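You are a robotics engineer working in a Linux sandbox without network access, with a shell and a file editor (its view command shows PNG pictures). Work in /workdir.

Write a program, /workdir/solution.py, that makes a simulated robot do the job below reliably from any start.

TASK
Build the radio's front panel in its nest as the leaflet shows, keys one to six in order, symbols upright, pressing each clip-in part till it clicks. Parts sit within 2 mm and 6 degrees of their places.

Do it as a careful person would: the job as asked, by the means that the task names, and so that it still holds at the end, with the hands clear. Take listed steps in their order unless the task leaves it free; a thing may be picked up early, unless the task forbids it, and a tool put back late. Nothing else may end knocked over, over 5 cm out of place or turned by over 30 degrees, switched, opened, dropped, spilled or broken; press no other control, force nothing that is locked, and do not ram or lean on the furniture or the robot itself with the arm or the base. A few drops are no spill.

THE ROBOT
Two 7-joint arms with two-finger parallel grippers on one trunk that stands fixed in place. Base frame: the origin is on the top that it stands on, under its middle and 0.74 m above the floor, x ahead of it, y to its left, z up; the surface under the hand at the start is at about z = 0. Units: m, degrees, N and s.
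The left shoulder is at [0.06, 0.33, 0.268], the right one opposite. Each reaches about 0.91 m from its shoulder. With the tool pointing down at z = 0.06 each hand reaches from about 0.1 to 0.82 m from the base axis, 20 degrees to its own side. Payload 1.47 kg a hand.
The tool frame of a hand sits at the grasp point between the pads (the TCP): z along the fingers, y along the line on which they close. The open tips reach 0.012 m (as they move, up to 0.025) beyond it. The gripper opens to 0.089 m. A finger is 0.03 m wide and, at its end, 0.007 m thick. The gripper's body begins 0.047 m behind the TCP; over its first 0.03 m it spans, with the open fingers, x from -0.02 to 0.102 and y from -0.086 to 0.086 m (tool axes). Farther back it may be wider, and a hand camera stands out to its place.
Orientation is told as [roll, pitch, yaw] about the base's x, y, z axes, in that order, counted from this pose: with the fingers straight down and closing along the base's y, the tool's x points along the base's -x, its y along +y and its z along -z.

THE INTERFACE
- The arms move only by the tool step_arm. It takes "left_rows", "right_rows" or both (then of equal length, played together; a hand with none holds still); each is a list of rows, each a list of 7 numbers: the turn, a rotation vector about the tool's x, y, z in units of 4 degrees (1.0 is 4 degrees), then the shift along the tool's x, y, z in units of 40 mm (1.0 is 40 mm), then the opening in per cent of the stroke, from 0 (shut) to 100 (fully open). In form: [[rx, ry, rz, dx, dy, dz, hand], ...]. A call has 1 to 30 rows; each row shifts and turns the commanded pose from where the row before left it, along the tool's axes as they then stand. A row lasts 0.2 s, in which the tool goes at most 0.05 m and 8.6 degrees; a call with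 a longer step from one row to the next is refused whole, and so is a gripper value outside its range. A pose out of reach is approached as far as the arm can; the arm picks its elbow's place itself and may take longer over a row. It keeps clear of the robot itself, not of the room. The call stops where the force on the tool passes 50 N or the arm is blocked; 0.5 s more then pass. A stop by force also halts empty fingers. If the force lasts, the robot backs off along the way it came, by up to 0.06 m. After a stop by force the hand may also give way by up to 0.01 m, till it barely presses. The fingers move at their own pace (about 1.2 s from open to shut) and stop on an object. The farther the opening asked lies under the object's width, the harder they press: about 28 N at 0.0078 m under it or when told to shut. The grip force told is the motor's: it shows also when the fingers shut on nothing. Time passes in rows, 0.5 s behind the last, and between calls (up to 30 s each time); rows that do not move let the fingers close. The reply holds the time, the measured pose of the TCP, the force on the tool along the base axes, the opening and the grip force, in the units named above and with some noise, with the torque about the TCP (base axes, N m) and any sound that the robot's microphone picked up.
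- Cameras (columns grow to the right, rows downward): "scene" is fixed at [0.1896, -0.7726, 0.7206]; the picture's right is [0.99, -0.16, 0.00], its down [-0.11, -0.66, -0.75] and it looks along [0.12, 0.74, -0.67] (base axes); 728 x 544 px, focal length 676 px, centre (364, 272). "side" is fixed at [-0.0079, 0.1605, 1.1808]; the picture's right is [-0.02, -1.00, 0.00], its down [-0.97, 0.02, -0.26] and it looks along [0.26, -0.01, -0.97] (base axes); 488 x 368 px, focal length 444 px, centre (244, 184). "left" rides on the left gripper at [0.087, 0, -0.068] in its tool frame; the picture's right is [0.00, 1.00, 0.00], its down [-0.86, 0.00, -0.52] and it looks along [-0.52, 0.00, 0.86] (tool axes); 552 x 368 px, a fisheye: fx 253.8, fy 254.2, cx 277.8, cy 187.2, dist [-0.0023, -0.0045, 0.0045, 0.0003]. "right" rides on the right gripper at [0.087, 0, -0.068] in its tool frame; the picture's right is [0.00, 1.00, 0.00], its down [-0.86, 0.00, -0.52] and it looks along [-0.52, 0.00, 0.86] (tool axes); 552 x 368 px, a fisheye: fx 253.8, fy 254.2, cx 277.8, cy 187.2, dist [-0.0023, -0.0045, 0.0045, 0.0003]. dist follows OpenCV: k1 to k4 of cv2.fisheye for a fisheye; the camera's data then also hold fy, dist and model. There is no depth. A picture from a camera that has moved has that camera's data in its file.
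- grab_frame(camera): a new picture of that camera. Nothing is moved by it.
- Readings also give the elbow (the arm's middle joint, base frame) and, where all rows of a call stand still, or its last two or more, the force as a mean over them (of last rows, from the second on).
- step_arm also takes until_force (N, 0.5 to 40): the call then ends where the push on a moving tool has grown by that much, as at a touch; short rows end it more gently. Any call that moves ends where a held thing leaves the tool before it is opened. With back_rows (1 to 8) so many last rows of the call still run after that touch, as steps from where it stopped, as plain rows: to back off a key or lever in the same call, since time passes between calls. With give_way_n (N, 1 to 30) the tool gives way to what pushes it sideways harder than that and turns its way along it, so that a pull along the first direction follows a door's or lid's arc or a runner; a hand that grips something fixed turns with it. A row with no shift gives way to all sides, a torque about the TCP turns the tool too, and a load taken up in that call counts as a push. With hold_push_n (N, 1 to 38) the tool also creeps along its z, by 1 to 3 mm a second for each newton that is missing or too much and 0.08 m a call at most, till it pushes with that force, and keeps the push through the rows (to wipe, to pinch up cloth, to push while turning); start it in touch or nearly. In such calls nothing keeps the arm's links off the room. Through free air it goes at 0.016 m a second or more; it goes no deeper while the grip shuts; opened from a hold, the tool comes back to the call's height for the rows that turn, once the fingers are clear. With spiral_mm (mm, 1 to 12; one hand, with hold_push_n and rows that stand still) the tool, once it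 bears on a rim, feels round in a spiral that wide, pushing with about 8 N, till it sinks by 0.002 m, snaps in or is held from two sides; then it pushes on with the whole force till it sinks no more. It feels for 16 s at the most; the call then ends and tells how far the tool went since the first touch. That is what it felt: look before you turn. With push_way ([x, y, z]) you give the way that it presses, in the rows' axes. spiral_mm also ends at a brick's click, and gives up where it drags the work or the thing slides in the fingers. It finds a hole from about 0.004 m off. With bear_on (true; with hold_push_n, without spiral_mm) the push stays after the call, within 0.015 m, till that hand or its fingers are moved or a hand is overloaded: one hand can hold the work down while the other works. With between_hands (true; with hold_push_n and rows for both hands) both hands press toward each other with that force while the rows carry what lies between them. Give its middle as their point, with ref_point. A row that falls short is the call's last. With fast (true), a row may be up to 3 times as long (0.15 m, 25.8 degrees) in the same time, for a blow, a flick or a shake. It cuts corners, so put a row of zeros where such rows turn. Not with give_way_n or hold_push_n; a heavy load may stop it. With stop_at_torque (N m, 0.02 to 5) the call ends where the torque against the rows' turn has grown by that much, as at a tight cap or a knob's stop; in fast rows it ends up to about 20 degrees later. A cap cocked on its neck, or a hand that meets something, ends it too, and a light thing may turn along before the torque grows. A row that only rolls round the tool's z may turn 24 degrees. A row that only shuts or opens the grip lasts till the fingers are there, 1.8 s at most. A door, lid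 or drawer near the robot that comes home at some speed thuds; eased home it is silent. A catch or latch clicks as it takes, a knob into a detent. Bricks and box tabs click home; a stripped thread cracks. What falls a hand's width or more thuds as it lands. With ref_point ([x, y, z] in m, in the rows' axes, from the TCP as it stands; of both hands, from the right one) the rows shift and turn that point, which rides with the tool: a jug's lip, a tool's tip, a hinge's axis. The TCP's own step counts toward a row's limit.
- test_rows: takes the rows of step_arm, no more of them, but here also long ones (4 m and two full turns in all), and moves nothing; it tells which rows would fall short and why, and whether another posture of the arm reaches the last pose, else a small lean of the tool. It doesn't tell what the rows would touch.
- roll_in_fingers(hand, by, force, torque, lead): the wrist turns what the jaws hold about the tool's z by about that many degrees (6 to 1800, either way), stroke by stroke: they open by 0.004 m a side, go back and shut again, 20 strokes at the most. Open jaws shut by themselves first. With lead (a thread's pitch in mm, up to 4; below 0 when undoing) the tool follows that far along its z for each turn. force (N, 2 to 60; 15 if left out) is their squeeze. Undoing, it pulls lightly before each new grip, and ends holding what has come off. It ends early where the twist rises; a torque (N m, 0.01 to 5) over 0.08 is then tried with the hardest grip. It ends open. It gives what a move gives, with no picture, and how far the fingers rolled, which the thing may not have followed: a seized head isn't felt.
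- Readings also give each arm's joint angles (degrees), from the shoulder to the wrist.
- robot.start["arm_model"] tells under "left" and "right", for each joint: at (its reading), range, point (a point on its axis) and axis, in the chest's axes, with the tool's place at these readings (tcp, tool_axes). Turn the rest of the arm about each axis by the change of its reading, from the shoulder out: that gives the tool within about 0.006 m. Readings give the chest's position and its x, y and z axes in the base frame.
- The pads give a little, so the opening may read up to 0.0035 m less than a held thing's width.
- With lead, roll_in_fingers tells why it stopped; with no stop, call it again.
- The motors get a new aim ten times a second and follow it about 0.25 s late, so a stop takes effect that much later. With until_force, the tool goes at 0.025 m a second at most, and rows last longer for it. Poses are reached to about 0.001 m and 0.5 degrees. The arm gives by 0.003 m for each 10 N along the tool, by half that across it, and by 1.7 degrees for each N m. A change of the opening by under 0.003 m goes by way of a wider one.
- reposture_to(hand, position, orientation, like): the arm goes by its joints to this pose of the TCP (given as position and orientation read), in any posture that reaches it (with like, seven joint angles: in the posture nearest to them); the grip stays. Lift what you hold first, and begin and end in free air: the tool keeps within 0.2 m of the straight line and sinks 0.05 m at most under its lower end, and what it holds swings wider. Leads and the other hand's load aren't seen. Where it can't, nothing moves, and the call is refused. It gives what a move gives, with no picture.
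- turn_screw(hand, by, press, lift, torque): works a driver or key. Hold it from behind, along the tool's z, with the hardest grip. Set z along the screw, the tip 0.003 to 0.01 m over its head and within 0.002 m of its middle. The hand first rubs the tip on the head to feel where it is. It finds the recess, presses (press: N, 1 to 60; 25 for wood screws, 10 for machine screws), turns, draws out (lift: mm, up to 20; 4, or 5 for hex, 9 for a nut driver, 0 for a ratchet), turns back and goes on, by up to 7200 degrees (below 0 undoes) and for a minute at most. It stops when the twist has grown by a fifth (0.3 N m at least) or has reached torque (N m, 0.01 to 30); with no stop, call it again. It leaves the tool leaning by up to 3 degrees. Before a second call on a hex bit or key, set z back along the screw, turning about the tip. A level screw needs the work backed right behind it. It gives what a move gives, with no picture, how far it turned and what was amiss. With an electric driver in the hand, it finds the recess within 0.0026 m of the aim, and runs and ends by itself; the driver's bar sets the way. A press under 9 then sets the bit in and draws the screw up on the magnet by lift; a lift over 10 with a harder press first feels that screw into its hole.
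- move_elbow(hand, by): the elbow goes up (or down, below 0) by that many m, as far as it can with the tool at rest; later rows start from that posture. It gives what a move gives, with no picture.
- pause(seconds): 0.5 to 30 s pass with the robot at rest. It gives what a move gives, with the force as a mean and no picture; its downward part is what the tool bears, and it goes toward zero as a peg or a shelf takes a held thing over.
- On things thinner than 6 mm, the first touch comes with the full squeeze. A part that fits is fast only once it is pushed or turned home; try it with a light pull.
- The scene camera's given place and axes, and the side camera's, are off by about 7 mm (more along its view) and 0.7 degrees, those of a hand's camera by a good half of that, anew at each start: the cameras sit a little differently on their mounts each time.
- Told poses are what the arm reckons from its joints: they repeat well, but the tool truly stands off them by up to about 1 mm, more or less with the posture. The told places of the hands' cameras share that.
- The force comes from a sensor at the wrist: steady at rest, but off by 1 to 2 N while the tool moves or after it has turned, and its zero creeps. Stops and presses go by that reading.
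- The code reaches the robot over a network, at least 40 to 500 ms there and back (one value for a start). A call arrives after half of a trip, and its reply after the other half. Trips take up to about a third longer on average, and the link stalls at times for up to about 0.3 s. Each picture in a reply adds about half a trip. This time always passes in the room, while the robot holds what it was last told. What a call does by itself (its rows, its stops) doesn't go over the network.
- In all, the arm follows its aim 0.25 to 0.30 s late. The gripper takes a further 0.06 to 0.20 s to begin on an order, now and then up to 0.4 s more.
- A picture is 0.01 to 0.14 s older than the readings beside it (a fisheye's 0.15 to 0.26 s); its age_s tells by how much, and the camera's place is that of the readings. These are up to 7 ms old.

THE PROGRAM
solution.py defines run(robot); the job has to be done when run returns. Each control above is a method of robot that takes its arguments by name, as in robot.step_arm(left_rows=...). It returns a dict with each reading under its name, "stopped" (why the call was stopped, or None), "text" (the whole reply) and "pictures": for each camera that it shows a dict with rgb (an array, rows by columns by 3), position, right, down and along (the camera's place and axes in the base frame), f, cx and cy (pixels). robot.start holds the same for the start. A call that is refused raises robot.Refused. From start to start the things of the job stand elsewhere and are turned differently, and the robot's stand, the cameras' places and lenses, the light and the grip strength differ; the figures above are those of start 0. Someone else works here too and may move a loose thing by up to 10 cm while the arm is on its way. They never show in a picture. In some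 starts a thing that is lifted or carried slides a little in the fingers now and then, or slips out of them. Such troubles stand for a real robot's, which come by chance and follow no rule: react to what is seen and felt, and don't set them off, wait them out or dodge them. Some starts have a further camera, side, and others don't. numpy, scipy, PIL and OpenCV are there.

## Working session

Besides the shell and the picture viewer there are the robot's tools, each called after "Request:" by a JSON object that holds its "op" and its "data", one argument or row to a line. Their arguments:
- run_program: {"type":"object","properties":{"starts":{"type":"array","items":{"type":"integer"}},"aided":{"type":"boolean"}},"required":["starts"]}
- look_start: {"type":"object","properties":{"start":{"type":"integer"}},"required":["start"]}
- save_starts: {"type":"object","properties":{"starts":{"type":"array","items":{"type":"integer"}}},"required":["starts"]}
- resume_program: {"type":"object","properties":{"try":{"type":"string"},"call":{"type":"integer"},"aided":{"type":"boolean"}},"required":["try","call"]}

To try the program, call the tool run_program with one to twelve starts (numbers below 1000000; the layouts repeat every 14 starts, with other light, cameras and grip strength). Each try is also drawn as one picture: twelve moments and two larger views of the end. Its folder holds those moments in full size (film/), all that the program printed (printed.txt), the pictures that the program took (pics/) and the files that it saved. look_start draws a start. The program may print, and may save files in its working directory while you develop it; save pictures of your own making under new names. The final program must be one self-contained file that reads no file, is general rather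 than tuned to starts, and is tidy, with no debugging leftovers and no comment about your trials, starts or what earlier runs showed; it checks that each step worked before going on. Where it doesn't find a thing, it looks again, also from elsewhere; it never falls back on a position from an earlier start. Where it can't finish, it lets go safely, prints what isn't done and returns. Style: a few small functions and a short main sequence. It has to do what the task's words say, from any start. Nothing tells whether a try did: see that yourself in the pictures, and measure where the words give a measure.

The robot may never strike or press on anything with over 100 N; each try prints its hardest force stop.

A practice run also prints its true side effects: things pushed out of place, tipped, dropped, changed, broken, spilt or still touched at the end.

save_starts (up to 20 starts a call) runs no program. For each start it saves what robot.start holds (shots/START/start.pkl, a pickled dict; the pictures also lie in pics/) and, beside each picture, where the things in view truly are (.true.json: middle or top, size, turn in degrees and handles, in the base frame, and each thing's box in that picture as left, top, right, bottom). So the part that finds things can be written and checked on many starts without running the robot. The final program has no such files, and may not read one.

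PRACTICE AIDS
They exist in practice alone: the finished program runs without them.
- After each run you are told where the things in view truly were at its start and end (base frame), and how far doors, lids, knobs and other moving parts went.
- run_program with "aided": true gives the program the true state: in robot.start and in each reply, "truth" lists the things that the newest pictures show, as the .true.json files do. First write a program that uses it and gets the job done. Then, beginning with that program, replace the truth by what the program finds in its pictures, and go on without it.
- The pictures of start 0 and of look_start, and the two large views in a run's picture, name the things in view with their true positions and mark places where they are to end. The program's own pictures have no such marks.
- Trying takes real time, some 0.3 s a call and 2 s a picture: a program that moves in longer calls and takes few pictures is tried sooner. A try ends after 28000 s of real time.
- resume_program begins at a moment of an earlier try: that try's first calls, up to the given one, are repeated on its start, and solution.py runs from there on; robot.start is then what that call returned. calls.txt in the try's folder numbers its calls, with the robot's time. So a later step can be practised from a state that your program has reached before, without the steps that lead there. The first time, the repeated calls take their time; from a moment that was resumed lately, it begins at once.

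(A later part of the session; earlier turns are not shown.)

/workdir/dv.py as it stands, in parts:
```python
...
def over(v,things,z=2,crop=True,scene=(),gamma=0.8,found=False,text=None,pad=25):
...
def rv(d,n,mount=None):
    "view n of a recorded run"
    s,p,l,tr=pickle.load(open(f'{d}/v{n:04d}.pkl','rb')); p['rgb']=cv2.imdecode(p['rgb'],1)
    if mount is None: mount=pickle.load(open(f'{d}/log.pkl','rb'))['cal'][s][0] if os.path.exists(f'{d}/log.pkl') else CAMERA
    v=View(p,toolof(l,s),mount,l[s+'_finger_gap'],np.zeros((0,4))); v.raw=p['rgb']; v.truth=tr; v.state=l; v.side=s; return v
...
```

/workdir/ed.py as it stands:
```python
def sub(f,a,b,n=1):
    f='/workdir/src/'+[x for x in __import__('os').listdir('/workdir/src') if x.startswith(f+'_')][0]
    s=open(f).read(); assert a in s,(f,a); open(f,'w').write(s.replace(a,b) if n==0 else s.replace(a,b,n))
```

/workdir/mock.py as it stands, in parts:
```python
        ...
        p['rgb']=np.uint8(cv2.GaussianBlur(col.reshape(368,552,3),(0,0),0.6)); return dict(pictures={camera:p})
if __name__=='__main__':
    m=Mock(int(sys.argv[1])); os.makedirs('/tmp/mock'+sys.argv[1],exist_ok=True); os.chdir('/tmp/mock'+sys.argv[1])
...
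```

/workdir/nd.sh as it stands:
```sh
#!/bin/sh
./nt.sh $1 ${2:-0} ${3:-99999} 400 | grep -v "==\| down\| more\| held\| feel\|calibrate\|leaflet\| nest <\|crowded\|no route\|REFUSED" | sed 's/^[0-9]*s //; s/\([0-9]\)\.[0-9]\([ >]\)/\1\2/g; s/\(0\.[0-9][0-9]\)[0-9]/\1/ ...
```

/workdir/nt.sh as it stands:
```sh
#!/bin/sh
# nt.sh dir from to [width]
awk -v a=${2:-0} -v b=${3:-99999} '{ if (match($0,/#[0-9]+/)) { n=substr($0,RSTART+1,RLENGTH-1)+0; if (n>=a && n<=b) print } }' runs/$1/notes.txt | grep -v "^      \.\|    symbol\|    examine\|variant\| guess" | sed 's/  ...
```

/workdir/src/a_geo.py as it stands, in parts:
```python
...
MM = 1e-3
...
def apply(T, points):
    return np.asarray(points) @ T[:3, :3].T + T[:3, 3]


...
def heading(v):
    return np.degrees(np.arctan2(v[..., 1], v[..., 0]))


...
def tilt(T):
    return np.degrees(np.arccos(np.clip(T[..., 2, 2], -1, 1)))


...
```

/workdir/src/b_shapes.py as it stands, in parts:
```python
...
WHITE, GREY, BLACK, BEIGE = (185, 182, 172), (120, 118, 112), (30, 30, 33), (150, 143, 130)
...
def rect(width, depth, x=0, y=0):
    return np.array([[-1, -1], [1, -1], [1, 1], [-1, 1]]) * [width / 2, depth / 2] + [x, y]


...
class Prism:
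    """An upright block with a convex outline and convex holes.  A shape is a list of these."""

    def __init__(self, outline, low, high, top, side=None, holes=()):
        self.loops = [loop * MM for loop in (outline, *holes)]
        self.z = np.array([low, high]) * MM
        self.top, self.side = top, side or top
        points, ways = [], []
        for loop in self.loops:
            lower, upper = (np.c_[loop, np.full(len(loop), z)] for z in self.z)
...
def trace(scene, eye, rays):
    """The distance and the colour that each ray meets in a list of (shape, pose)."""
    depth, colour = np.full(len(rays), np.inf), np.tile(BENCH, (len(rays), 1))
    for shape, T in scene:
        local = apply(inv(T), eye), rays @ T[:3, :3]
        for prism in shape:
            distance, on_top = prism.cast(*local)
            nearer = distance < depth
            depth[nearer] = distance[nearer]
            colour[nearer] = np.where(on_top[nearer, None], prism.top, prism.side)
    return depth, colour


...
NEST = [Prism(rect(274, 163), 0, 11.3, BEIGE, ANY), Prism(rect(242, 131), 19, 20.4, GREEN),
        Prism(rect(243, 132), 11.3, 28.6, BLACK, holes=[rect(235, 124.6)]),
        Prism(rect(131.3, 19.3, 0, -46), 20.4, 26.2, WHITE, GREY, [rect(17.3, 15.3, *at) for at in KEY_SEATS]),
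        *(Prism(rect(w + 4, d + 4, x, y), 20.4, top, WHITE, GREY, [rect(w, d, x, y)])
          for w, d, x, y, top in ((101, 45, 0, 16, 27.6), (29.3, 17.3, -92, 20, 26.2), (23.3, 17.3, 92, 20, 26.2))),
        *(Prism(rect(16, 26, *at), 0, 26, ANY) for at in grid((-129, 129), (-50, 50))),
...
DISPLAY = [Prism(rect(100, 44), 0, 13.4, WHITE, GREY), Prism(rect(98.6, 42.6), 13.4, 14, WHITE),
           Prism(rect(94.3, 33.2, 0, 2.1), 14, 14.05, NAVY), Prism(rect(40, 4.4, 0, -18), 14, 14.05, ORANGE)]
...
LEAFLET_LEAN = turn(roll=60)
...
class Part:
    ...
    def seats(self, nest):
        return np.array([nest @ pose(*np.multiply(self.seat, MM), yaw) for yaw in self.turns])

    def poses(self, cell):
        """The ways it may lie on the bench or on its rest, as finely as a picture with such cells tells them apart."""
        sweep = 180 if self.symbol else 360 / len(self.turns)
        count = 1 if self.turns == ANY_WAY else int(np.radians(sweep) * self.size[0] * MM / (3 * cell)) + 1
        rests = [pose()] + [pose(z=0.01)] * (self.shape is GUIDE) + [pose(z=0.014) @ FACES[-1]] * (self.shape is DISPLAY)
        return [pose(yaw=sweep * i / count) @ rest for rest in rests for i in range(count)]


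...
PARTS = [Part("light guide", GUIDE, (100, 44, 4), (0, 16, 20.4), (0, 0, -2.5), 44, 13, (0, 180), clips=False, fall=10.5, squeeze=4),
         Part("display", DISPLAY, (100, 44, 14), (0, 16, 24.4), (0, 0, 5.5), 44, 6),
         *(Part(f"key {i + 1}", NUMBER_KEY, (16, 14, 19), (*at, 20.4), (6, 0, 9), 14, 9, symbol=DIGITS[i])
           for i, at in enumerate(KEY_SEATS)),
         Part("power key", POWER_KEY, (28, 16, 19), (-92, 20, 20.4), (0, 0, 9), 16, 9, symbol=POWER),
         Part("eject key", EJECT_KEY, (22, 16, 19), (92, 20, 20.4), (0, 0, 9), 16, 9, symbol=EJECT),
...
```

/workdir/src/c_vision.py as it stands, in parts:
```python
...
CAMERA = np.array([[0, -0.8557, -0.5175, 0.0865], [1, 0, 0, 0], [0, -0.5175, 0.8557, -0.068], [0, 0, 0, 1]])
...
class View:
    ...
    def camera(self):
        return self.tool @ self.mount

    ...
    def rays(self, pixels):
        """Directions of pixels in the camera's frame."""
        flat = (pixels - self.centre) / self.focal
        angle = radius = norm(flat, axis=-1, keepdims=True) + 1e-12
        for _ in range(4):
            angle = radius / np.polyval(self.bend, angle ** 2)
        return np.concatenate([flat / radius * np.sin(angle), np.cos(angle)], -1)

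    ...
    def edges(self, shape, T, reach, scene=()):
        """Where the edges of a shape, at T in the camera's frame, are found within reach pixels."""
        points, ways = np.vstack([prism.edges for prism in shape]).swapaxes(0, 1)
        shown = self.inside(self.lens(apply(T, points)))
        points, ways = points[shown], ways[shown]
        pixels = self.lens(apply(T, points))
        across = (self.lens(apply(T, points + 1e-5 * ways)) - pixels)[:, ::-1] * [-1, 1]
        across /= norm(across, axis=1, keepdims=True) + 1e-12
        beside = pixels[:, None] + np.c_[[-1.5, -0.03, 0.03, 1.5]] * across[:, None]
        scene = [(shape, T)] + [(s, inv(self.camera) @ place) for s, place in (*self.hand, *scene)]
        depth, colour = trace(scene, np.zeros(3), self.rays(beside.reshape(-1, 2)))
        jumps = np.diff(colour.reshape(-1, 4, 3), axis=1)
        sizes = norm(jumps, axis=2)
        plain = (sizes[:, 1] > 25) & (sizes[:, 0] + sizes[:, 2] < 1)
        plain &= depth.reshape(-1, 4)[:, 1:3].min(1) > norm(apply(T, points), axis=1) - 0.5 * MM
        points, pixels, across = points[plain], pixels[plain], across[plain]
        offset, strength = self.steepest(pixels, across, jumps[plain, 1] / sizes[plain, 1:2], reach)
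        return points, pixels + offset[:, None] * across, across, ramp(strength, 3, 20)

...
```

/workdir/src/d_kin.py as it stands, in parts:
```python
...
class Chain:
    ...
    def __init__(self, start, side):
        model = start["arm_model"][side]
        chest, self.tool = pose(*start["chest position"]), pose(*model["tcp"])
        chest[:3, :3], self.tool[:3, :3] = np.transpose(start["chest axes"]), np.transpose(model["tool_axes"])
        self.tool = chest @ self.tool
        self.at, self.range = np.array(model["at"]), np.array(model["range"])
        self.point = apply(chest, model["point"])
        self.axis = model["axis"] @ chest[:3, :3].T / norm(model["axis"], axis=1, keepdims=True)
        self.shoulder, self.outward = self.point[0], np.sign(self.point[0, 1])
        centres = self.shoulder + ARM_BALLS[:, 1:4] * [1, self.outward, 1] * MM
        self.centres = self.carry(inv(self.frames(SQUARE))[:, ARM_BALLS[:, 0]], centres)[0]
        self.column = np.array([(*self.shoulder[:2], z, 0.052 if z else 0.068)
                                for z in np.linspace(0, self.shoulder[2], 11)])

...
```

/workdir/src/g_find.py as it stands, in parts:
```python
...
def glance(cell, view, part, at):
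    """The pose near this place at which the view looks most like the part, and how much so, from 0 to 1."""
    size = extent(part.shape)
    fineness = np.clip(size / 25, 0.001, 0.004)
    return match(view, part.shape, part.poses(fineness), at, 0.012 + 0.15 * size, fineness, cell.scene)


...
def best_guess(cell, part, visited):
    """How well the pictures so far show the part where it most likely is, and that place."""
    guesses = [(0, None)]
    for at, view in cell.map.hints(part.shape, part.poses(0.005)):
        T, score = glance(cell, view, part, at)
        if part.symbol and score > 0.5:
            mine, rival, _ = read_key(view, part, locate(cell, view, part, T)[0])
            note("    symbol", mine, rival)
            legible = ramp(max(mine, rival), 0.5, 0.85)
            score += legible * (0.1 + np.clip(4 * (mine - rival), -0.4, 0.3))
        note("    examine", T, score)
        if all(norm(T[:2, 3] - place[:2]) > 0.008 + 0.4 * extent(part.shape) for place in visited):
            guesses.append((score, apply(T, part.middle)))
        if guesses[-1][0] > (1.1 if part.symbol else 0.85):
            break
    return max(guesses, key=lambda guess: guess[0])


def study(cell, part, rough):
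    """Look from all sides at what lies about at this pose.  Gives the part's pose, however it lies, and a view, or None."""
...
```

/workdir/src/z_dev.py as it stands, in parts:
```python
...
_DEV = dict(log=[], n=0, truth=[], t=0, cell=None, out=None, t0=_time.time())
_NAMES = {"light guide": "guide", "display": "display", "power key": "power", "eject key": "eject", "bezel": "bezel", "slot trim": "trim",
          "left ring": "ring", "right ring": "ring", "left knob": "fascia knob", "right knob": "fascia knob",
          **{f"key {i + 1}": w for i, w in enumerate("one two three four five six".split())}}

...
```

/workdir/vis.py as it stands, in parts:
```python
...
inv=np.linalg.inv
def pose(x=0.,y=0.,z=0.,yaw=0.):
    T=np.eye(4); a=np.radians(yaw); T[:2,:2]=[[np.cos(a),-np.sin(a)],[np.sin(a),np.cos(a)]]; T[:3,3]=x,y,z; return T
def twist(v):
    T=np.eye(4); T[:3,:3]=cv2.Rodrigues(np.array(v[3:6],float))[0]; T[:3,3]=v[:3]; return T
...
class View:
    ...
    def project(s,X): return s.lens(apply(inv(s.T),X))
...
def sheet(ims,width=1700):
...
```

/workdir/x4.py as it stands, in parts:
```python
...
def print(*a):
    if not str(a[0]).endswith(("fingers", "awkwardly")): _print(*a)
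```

```bash
cd /workdir && ./nd.sh 023_start155 0 99999 120 | sed -n '12,60p'; ls runs/023_start155 | head -5; for r in 155 158 165; do grep -c . runs/023_start$r/notes.txt; done
```

```text
#122 hover <708 -264 7|0 0 178> 0.74 right <0 0 28 | 0 0 0> 0.15 True T[ 709 -264 7] 179 0
#129 DROP bench 107.763 0.16
#131 !! it is not in the fingers T[ 635 -276 123] 137 163
#145 nest search <306 -155 34|-179 0 134> 0.01 T[ 168 -467 7] -105 180
#172 close <-48 362 14|180 0 44> 0.73 0.57 1 0 T[ 168 -467 7] -105 180
#186 study <-59 357 24|37 -88 -86> 0.99 0.30 0 0 T[ 168 -467 7] -105 180
#190 hover <-58 359 24|37 -88 -84> 0.46 left <5 -17 7 | 90 0 60> 164.780 False T[ 168 -467 7] -105 180
#195 !! it is not in the fingers T[ 168 -467 7] -105 180
#207 nest search <303 -164 30|0 -0 -45> 0.05 T[ 168 -467 7] -105 180
#225 close <-53 -354 14|180 0 -1> 0.74 0.35 1 0 T[ 168 -467 7] -105 180
#242 study <-69 -363 9|179 -3 138> 1.000 0.31 0 0 T[ 168 -467 7] -105 180
#246 hover <-70 -367 9|179 -3 140> 0.30 right <34 0 -15 | -180 30 -180> 61.516 False T[ 168 -467 7] -105 180
#246 !! it has been moved T[ 168 -467 7] -105 180
#252 close <-54 -356 14|180 0 -1> 0.74 0.42 1 0 T[ 168 -467 7] -105 180
#264 study <-55 -370 2|-179 0 -57> 0.99 0.27 0 0 T[ 168 -467 7] -105 180
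#266 !! no hand can get there T[ 168 -467 7] -105 180
#275 close <168 -467 14|180 0 74> 0.88 0.50 1 0 T[ 168 -467 7] -105 180
#287 study <161 -480 15|160 -2 -107> 0.96 0.28 0 0 T[ 168 -467 7] -105 180
#291 hover <162 -478 15|160 -2 -105> 0.41 right <0 0 -15 | -180 15 -180> 6.804 False T[ 168 -467 7] -105 180
#291 !! it has been moved T[ 168 -467 7] -105 180
#294 close <167 -466 14|180 0 74> 0.88 0.54 1 0 T[ 168 -467 7] -105 180
#306 study <163 -479 17|173 0 -110> 0.96 0.24 0 0 T[ 168 -467 7] -105 180
#310 hover <164 -476 17|173 0 -108> 0.29 right <-0 -0 -14 | 180 -15 0> 2.143 False T[ 168 -467 7] -105 180
#310 !! it has been moved T[ 168 -467 7] -105 180
#313 close <167 -467 14|180 0 74> 0.86 0.55 1 0 T[ 168 -467 7] -105 180
#325 study <164 -484 18|-88 -0 64> 0.96 0.25 0 0 T[ 168 -467 7] -105 180
#329 hover <165 -482 18|-88 -0 53> 0.08 right <-5 -10 7 | -90 0 150> 54.408 False T[ 168 -467 7] -105 180
#329 !! it has been moved T[ 168 -467 7] -105 180
#332 close <167 -467 14|180 0 74> 0.84 0.60 1 0 T[ 168 -467 7] -105 180
#344 study <162 -481 18|177 0 -114> 0.96 0.22 0 0 T[ 168 -467 7] -105 180
#348 hover <163 -483 18|177 0 -109> 0.30 right <-0 0 -14 | 180 -15 0> 2.714 False T[ 168 -467 7] -105 180
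#348 !! it has been moved T[ 168 -467 7] -105 180
#351 close <167 -467 14|180 0 74> 0.86 0.55 1 0 T[ 168 -467 7] -105 180
#363 study <165 -484 18|-91 -2 65> 0.97 0.24 0 0 T[ 168 -467 7] -105 180
#367 hover <166 -483 18|-91 -2 65> 0.21 right <24 -10 7 | 90 0 -30> 48.633 False T[ 168 -467 7] -105 180
#367 !! it has been moved T[ 168 -467 7] -105 180
#370 close <167 -467 14|180 0 73> 0.88 0.55 1 0 T[ 168 -467 7] -105 180
#382 study <163 -481 19|-175 1 -109> 0.95 0.24 0 0 T[ 168 -467 7] -105 180
#386 hover <163 -480 19|-175 1 -109> 0.32 right <4 -0 -15 | 180 -30 0> 4.575 False T[ 168 -467 7] -105 180
#386 !! it has been moved T[ 168 -467 7] -105 180
#389 close <167 -467 14|-180 0 74> 0.86 0.51 1 0 T[ 168 -467 7] -105 180
#401 study <165 -481 17|-88 -0 66> 0.96 0.28 0 0 T[ 168 -467 7] -105 180
#405 hover <165 -481 17|-88 -0 66> 0.04 right <-5 -12 7 | -90 0 150> 61.891 False T[ 168 -467 7] -105 180
#405 !! it has been moved T[ 168 -467 7] -105 180
#408 close <167 -467 14|-180 0 74> 0.85 0.65 1 0 T[ 168 -467 7] -105 180
#420 study <163 -480 19|173 0 -113> 0.96 0.21 0 0 T[ 168 -467 7] -105 180
#424 hover <164 -478 19|173 0 -109> 0.28 right <-0 -0 -14 | 180 -15 0> 2.146 False T[ 168 -467 7] -105 180
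#424 !! it has been moved T[ 168 -467 7] -105 180
#427 close <389 -351 0|0 0 -95> 0.86 0.85 0.96 0.66 T[ 389 -352 10] -96 0
notes.txt
pics
printed.txt
solution.py
v0002.pkl
1087
1273
1667
```

```bash
cd /workdir && cat >> dv.py <<'E'
import re
def mounts(d):
    "calibration from notes"
    out={}
    for l in open(f'/workdir/runs/{d}/notes.txt'):
        if ' calibrate ' in l:
            side=l.split()[3]; x=np.array(re.findall(r'-?\d+\.?\d*',l[l.index('<'):]),float)
            out[side]=(CAMERA@twist(x[6:12]/1000),pose(*x[:3]/1000,x[5]))
    return out
def views(d,a,b):
    m=mounts(d); out=[]
    for f in sorted(glob.glob(f'/workdir/runs/{d}/v*.pkl')):
        n=int(f[-8:-4])
        if a<=n<=b:
            v=rv(f'/workdir/runs/{d}',n,CAMERA); v.mount,v.nest=m[v.side]; v.n=n; out.append(v)
    return out
def crop(v,at,r,z=3,gamma=0.8,text=None):
    u=v.project(np.array(at)); im=cv2.getRectSubPix(v.raw,(2*r,2*r),tuple(map(float,u))); im=cv2.resize(np.uint8(255*(im/255)**gamma)[...,::-1],None,fx=z,fy=z,interpolation=cv2.INTER_CUBIC)
    cv2.putText(im,text or str(v.n),(2,12),0,0.4,(0,255,255)); return im
E
grep -n "def sheet" -A12 vis.py; python3 - <<'E'
from dv import *
V=views('023_start155',170,186)[:2]+views('023_start155',273,287)[:4]
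cv2.imwrite('v/a.png',np.vstack([np.hstack([v.raw[...,::-1] for v in V[i:i+2]]) for i in (0,2,4)]))
E
```

```text
138:def sheet(ims,width=1700):
139-    rows=[[]]
140-    for i in ims:
141-        if rows[-1] and sum(j.shape[1] for j in rows[-1])+i.shape[1]>width: rows.append([])
142-        rows[-1].append(i)
143-    W=max(sum(j.shape[1] for j in r) for r in rows); out=[]
144-    for r in rows:
145-        h=max(j.shape[0] for j in r); a=np.hstack([np.pad(j,((0,h-j.shape[0]),(0,0),(0,0))) for j in r]); out.append(np.pad(a,((0,0),(0,W-a.shape[1]),(0,0))))
146-    return np.vstack(out)
```

View /workdir/v/a.png

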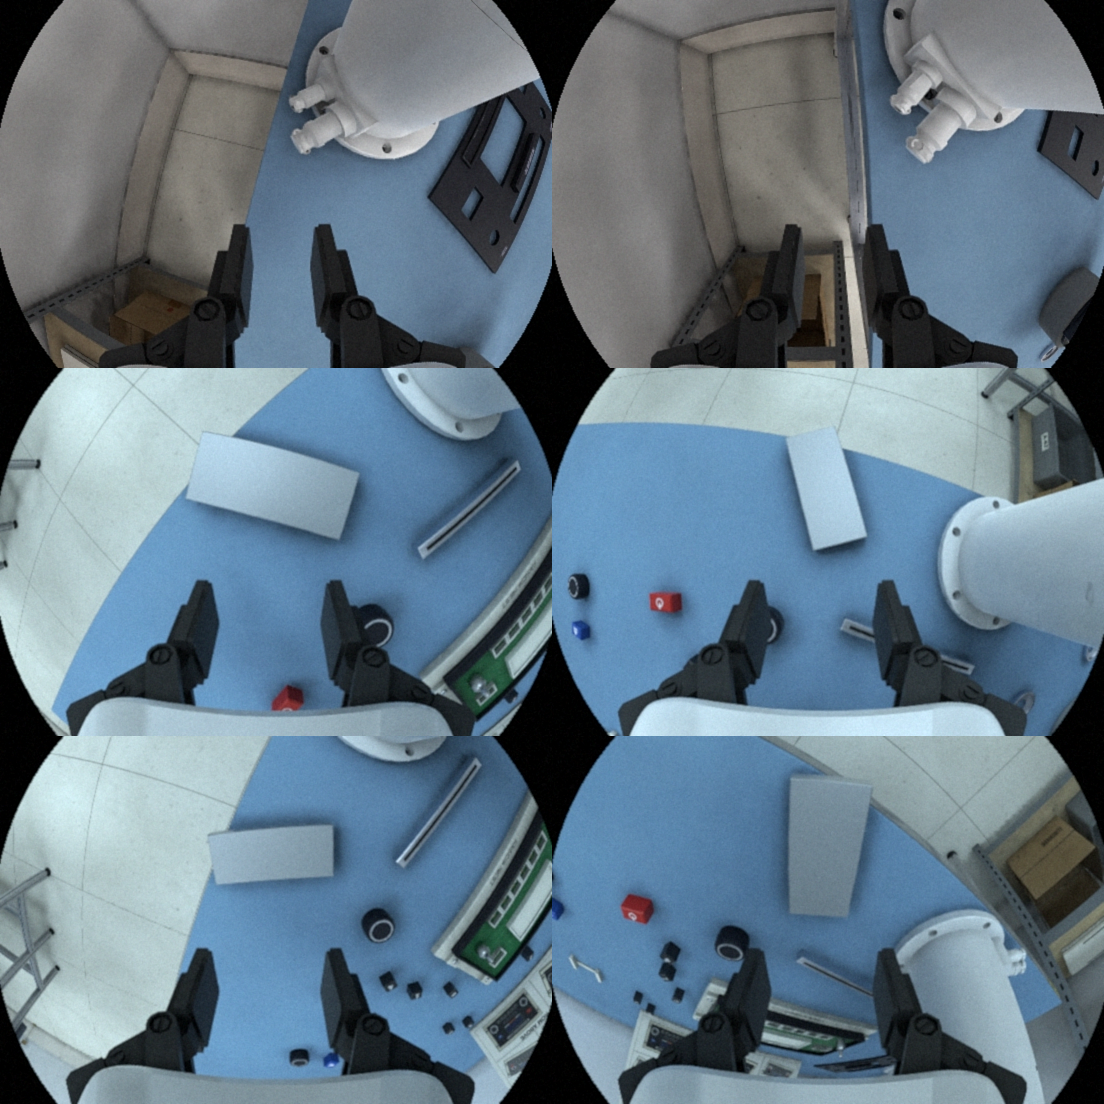

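```bash
cd /workdir && grep "study\|DROP\|== " runs/023_start165/notes.txt | sed 's/^[0-9]*s //; s/\([0-9]\)\.[0-9]\([ >]\)/\1\2/g; s/\(0\.[0-9][0-9]\)[0-9]/\1/g; s/\. / /g; s/  */ /g' | awk -F'[# ]' '$2>255' | cut -c1-110 | head -64
```

```text
#257 == display 
#272 study <417 585 7 | 0 0 -45> 0.71 0.68 0 0 TRUE [418 586 7.] -45 0
#288 == key 1 
#301 DROP bench 103.887 0.15
#303 == key 1 
#331 study <165 -86 5 | 11 9 96> 0.93 0.38 0.54 0.51 TRUE [ 266 -100 10.] -155 180
#391 study <258 -86 8 | -81 0 26> 0.97 0.47 0.20 0.35 TRUE [ 266 -100 10.] -155 180
#395 == key 1 
#410 study <165 -84 8 | 4 5 3> 0.93 0.39 0.50 0.53 TRUE [ 266 -100 10.] -155 180
#425 study <258 -86 7 | -10 74 114> 0.97 0.39 0.35 0.40 TRUE [ 266 -100 10.] -155 180
#443 == key 1 
#458 study <245 -238 6 | -75 -82 124> 0.84 0.56 0.63 0.53 TRUE [ 245 -238 7.] -44 90
#475 == key 1 
#490 study <426 -357 7 | -88 -0 -173> 0.87 0.69 0.66 0.57 TRUE [ 426 -359 7.] 4 90
#507 == key 1 
#522 study <287 -353 8 | -1 -5 165> 0.78 0.54 0.21 0.30 TRUE [ 287 -353 8.] -131 90
#564 study <146 44 7 | -59 -82 -126> 0.94 0.37 0.26 0.27 TRUE [ 287 -353 8.] -131 90
#572 == key 1 
#587 study <287 -353 9 | -0 -1 165> 0.79 0.50 0.27 0.32 TRUE [ 287 -353 8.] -131 90
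#667 == key 1 
```

```bash
cd /workdir && python3 - <<'E'
from dv import *
rows=[]
for a,b,at in ((377,391,(266,-100,10)),(444,458,(245,-238,7)),(476,490,(426,-359,7)),(508,522,(287,-353,8))):
    V=views('023_start165',a,b)[-5:]
    rows+= [crop(v,np.array(at)*MM,36,4,0.6) for v in V]
cv2.imwrite('v/a.png',sheet(rows,1450))
E
```

```text
(no output)
```

View /workdir/v/a.png

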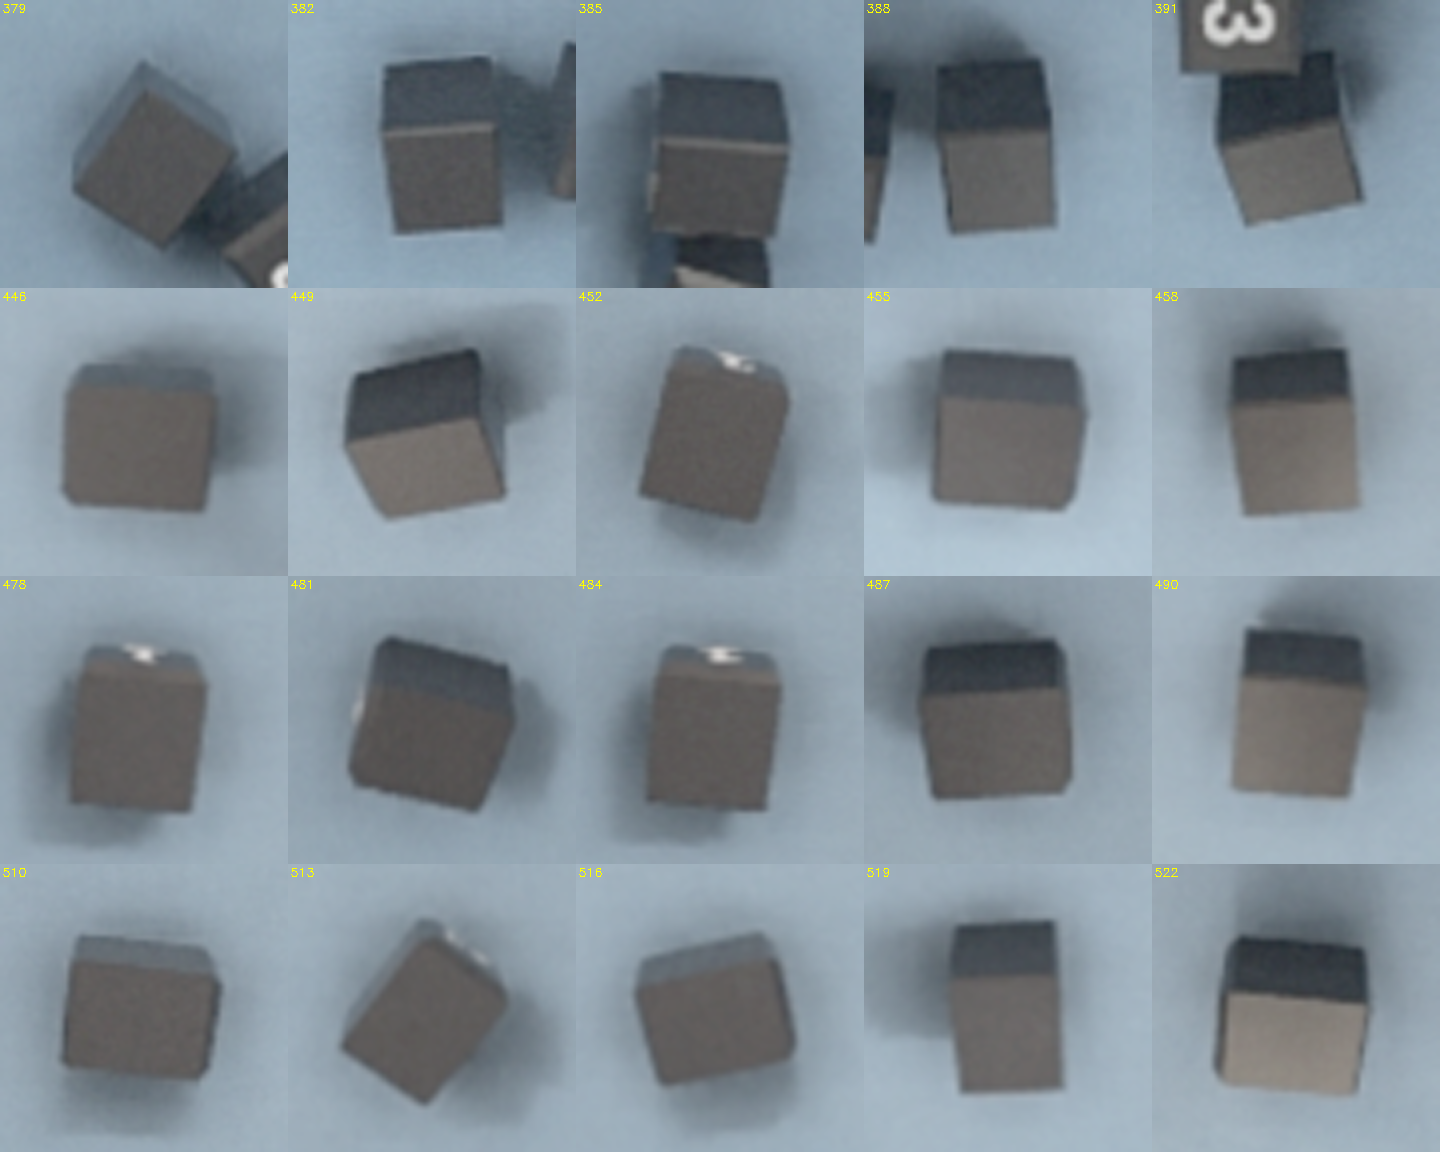

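```bash
cd /workdir && python3 - <<'E'
from dv import *
rows=[crop(v,(.24,.17,.035),110,2,0.7) for v in views('023_start154',124,135)[:3]]+[crop(v,(.289,.344,.005),110,2,0.7) for v in views('023_start154',167,178)[:3]]
cv2.imwrite('v/a.png',sheet(rows,1350))
E
```

```text
(no output)
```

View /workdir/v/a.png

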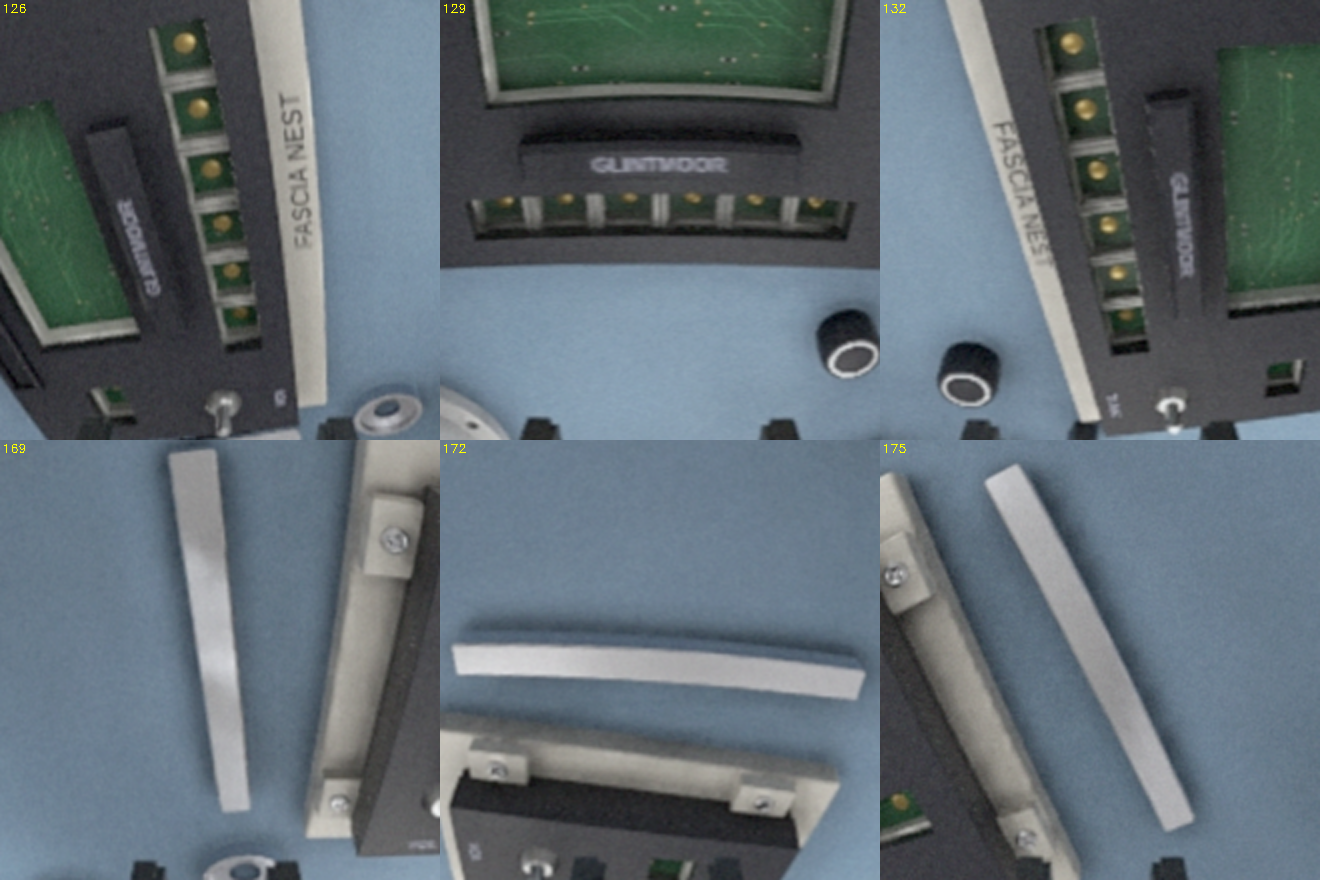

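```bash
cd /workdir && python3 - <<'E'
from ed import sub
sub('b','''            colour[nearer] = np.where(on_top[nearer, None], prism.top, prism.side)''',
'''            colour[nearer] = np.where(on_top[nearer, None] == (abs(T[2, 2]) > 0.4), prism.top, prism.side)''')
sub('b','''    """An upright block with a convex outline and convex holes.  A shape is a list of these."""''',
'''    """A block with a convex outline and holes, and the colours of its level and steep faces.  A shape is a list of these."""''')
sub('c','''        scene = [(shape, T)] + [(s, inv(self.camera) @ place) for s, place in (*self.hand, *scene)]
        depth, colour = trace(scene, np.zeros(3), self.rays(beside.reshape(-1, 2)))
''','''        rays = self.rays(beside.reshape(-1, 2)) @ self.camera[:3, :3].T
        depth, colour = trace([(shape, self.camera @ T), *self.hand, *scene], self.eye, rays)
''')
sub('d','''        self.column = np.array([(*self.shoulder[:2], z, 0.052 if z else 0.068)
                                for z in np.linspace(0, self.shoulder[2], 11)])''',
'''        x, y, top = self.shoulder
        plugs = [(x - behind, y, 0.045, 0.04) for behind in (0.06, 0.09)]
        self.column = np.array(plugs + [(x, y, z, 0.052 if z else 0.068) for z in np.linspace(0, top, 11)])''')
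sub('b','''    def poses(self, cell):
        """The ways it may lie on the bench or on its rest, as finely as a picture with such cells tells them apart."""''',
'''    def poses(self, fineness, fallen):
        """The ways it may lie on the bench or on its rest, as far as a picture of this fineness tells them apart."""''')
sub('b','(3 * cell)','(3 * fineness)')
sub('b','(self.shape is DISPLAY)','(self.shape is DISPLAY and fallen)')
sub('g','part.poses(fineness)','part.poses(fineness, cell.fallen)')
sub('g','part.poses(0.005)','part.poses(0.005, cell.fallen)')
E
cat > t15.py <<'E'
"re-run study on recorded surveys"
from dv import *
NAMES={"light guide": "guide", "display": "display", "power key": "power", "eject key": "eject", "bezel": "bezel", "slot trim": "trim","left ring": "ring", "right ring": "ring", "left knob": "fascia knob", "right knob": "fascia knob",**{f"key {i + 1}": w for i, w in enumerate("one two three four five six".split())}}
def P(l):
    x=np.array(re.findall(r'-?\d+\.?\d*',l[l.index('<'):l.index('>')]),float); return twist([*x[:3]/1000,*Rotation.from_euler('xyz',x[3:],degrees=True).as_rotvec()])
def cases(d):
    built=[]
    for l in open(f'runs/{d}/notes.txt'):
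        if l.startswith('   '): continue
        if ' == ' in l: part=next(p for p in PARTS if p.name==l.split('== ')[1].strip())
        if ' done ' in l: built.append(part)
        if ' close ' in l: rough=P(l)
        if ' nest search ' in l: rough=P(l)@pose(*-part.middle)
        if ' study ' in l: yield int(l.split('#')[1].split()[0]),part,rough,list(built),l
class C: pass
def setup(d,n,built):
    V=views(d,n-25,n)[-4:]; c=C(); c.nest=mounts(d)['left'][1]; c.built=[(NEST,c.nest)]+[(p.shape,p.seats(c.nest)[0]) for p in built]; c.random=np.random.default_rng(0); c.fallen=True
    return V,c
if __name__=='__main__':
  import dv
  for a in sys.argv[1:]:
    d,*ns=a.split(':'); ns=list(map(int,ns))
    for n,part,rough,built,l in cases(d):
        if ns and n not in ns: continue
        V,c=setup(d,n,built); dv.survey=lambda *a:V; out=[]
        dv.note=lambda tag,*a,**k:out.append((tag,a))
        t0=time.time(); r=study(c,part,rough); tag,(T,*x)=out[-1]
        tr=min(V[-1].truth,key=lambda t:norm(t['centre']-T[:3,3]) if 'centre' in t else 9)
        print(d[-3:],n,part.name,'OK' if r else 'no','|',tr['name'][-12:],'err',np.round((T[:3,3]-tr['centre'])*1000).astype(int),'tilt %.0f/%.0f'%(tilt(T),tr['tilt']),'top %.0f'%heading(T[:3,2]),np.array(x),'%.0fs'%(time.time()-t0))
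        if os.environ.get('VV'):
            for tag,(T,*x) in out[:-1]: print('     tilt %.0f top %.0f z %.0f'%(tilt(T),heading(T[:3,2]),apply(T,part.middle)[2]*1000),np.array(x))
E
grep -c " study " runs/023*/notes.txt; grep -h "study" runs/023_start16[27]/notes.txt | sed 's/^[0-9]*s //; s/\([0-9]\)\.[0-9]\([ >]\)/\1\2/g; s/\(0\.[0-9][0-9]\)[0-9]/\1/g; s/\. / /g; s/  */ /g' | cut -c1-120
```

```text
runs/023_start154/notes.txt:18
runs/023_start155/notes.txt:16
runs/023_start158/notes.txt:16
runs/023_start162/notes.txt:13
runs/023_start165/notes.txt:15
runs/023_start167/notes.txt:14
#79 study <149 124 9 | -0 -0 -35> 0.87 0.96 0 0 TRUE [149 124 9.] -36 0
#119 study <147 71 9 | 0 0 -52> 0.79 0.94 0 0 TRUE [147 71 9.] -52 0
#156 study <147 71 9 | 0 0 -51> 0.79 0.93 0 0 TRUE [147 71 9.] -52 0
#193 study <195 121 9 | 0 -0 -46> 0.85 0.96 0 0 TRUE [195 121 9.] -47 0
#253 study <260 -207 30 | -92 0 134> 0.33 0.27 0 0 TRUE [ 408 -113 6.] -60 180
#268 study <407 -112 5 | -176 -0 -60> 0.62 0.96 0 0 TRUE [ 408 -113 6.] -60 180
#313 study <170 36 5 | 3 0 135> 0.50 0.74 0 0 TRUE [170 36 6.] -45 0
#352 study <265 -208 31 | 79 1 135> 0.47 0.45 0 0 TRUE [ 247 -119 40.] -30 0
#380 study <246 -118 40 | 5 0 150> 0.62 0.78 0 0 TRUE [ 247 -119 40.] -30 0
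#448 study <56 -138 4 | 1 -1 -26> 0.79 0.81 0 0 TRUE [-173 23 4.] 67 0 TRUE [ 56 -138 4.] -13 0
#588 study <645 -391 6 | -6 -7 -116> 0.99 0.09 0 0 TRUE [-173 23 4.] 67 0 TRUE [ 205 -127 38.] 5 0
#654 study <-173 22 4 | -0 0 -71> 0.92 0.91 0 0 TRUE [-173 23 4.] 67 0 TRUE [ 205 -127 38.] 5 0
#691 study <268 -228 39 | -2 -0 -133> 0.62 0.75 0 0 TRUE [ 268 -228 38.] -48 0 TRUE [ 205 -127 38.] 5 0
#81 study <406 -205 40 | 7 -10 -168> 0.87 0.61 0 0 TRUE [ 406 -205 40.] -168 13
#140 study <263 -203 33 | -101 -4 135> 0.45 0.46 0 0 TRUE [ -26 -195 6.] 139 180
#168 study <262 -205 32 | -75 2 -45> 0.47 0.37 0 0 TRUE [ -26 -195 6.] 139 180
#185 study <426 114 6 | 99 -4 -136> 0.94 0.48 0 0 TRUE [ -26 -195 6.] 139 180
#208 study <446 138 8 | 92 0 47> 0.97 0.88 0 0 TRUE [ -26 -195 6.] 139 180
#228 study <463 134 2 | 140 82 1> 0.99 0.47 0 0 TRUE [ -26 -195 6.] 139 180
#250 study <431 110 4 | 91 2 44> 0.93 0.50 0 0 TRUE [ -26 -195 6.] 139 180
#272 study <-26 -194 5 | -178 -0 -40> 0.39 0.84 0 0 TRUE [ -26 -195 6.] 139 180
#323 study <262 -206 32 | -91 -3 134> 0.28 0.46 0 0 TRUE [237 170 5.] -133 90
#341 study <236 169 4 | -177 0 -132> 0.83 0.75 0 0 TRUE [237 170 5.] -133 90
#386 study <146 8 4 | -178 -0 90> 0.65 0.76 0 0 TRUE [146 9 5.] 90 90
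#430 study <222 186 4 | -170 -0 -44> 0.79 0.96 0 0 TRUE [222 187 5.] 135 90
#478 study <373 238 5 | -167 0 44> 0.78 0.95 0 0 TRUE [374 238 5.] -135 90
#530 study <221 136 4 | -171 -0 -134> 0.86 0.93 0 0 TRUE [221 137 5.] 45 90
```

```bash
cd /workdir && grep " leaflet" runs/023_start167/notes.txt; python3 - <<'E'
from t15 import *
d='023_start167'; N=mounts(d)['left'][1]
L=N@P(next(l for l in open(f'runs/{d}/notes.txt') if ' leaflet' in l))
print(apply(inv(L@inv(LEAFLET_LEAN)),np.array([(426,114,6),(446,138,8),(463,134,2)])*MM)*1000)
V=views(d,196,208)[-4:]
cv2.imwrite('v/a.png',sheet([over(v,[([Prism(rect(420,305,0,152.5),-0.1,0,WHITE)],L)],z=1,crop=False) for v in V[:2]],1200))
E
```

```text
65s #34 leaflet <115.9 216.1 0.0 | 60.0 0.0 3.0> 0.889
[[-220.91   90.13    6.  ]
 [-222.    121.35    8.  ]
 [-206.66  129.7     2.  ]]
```

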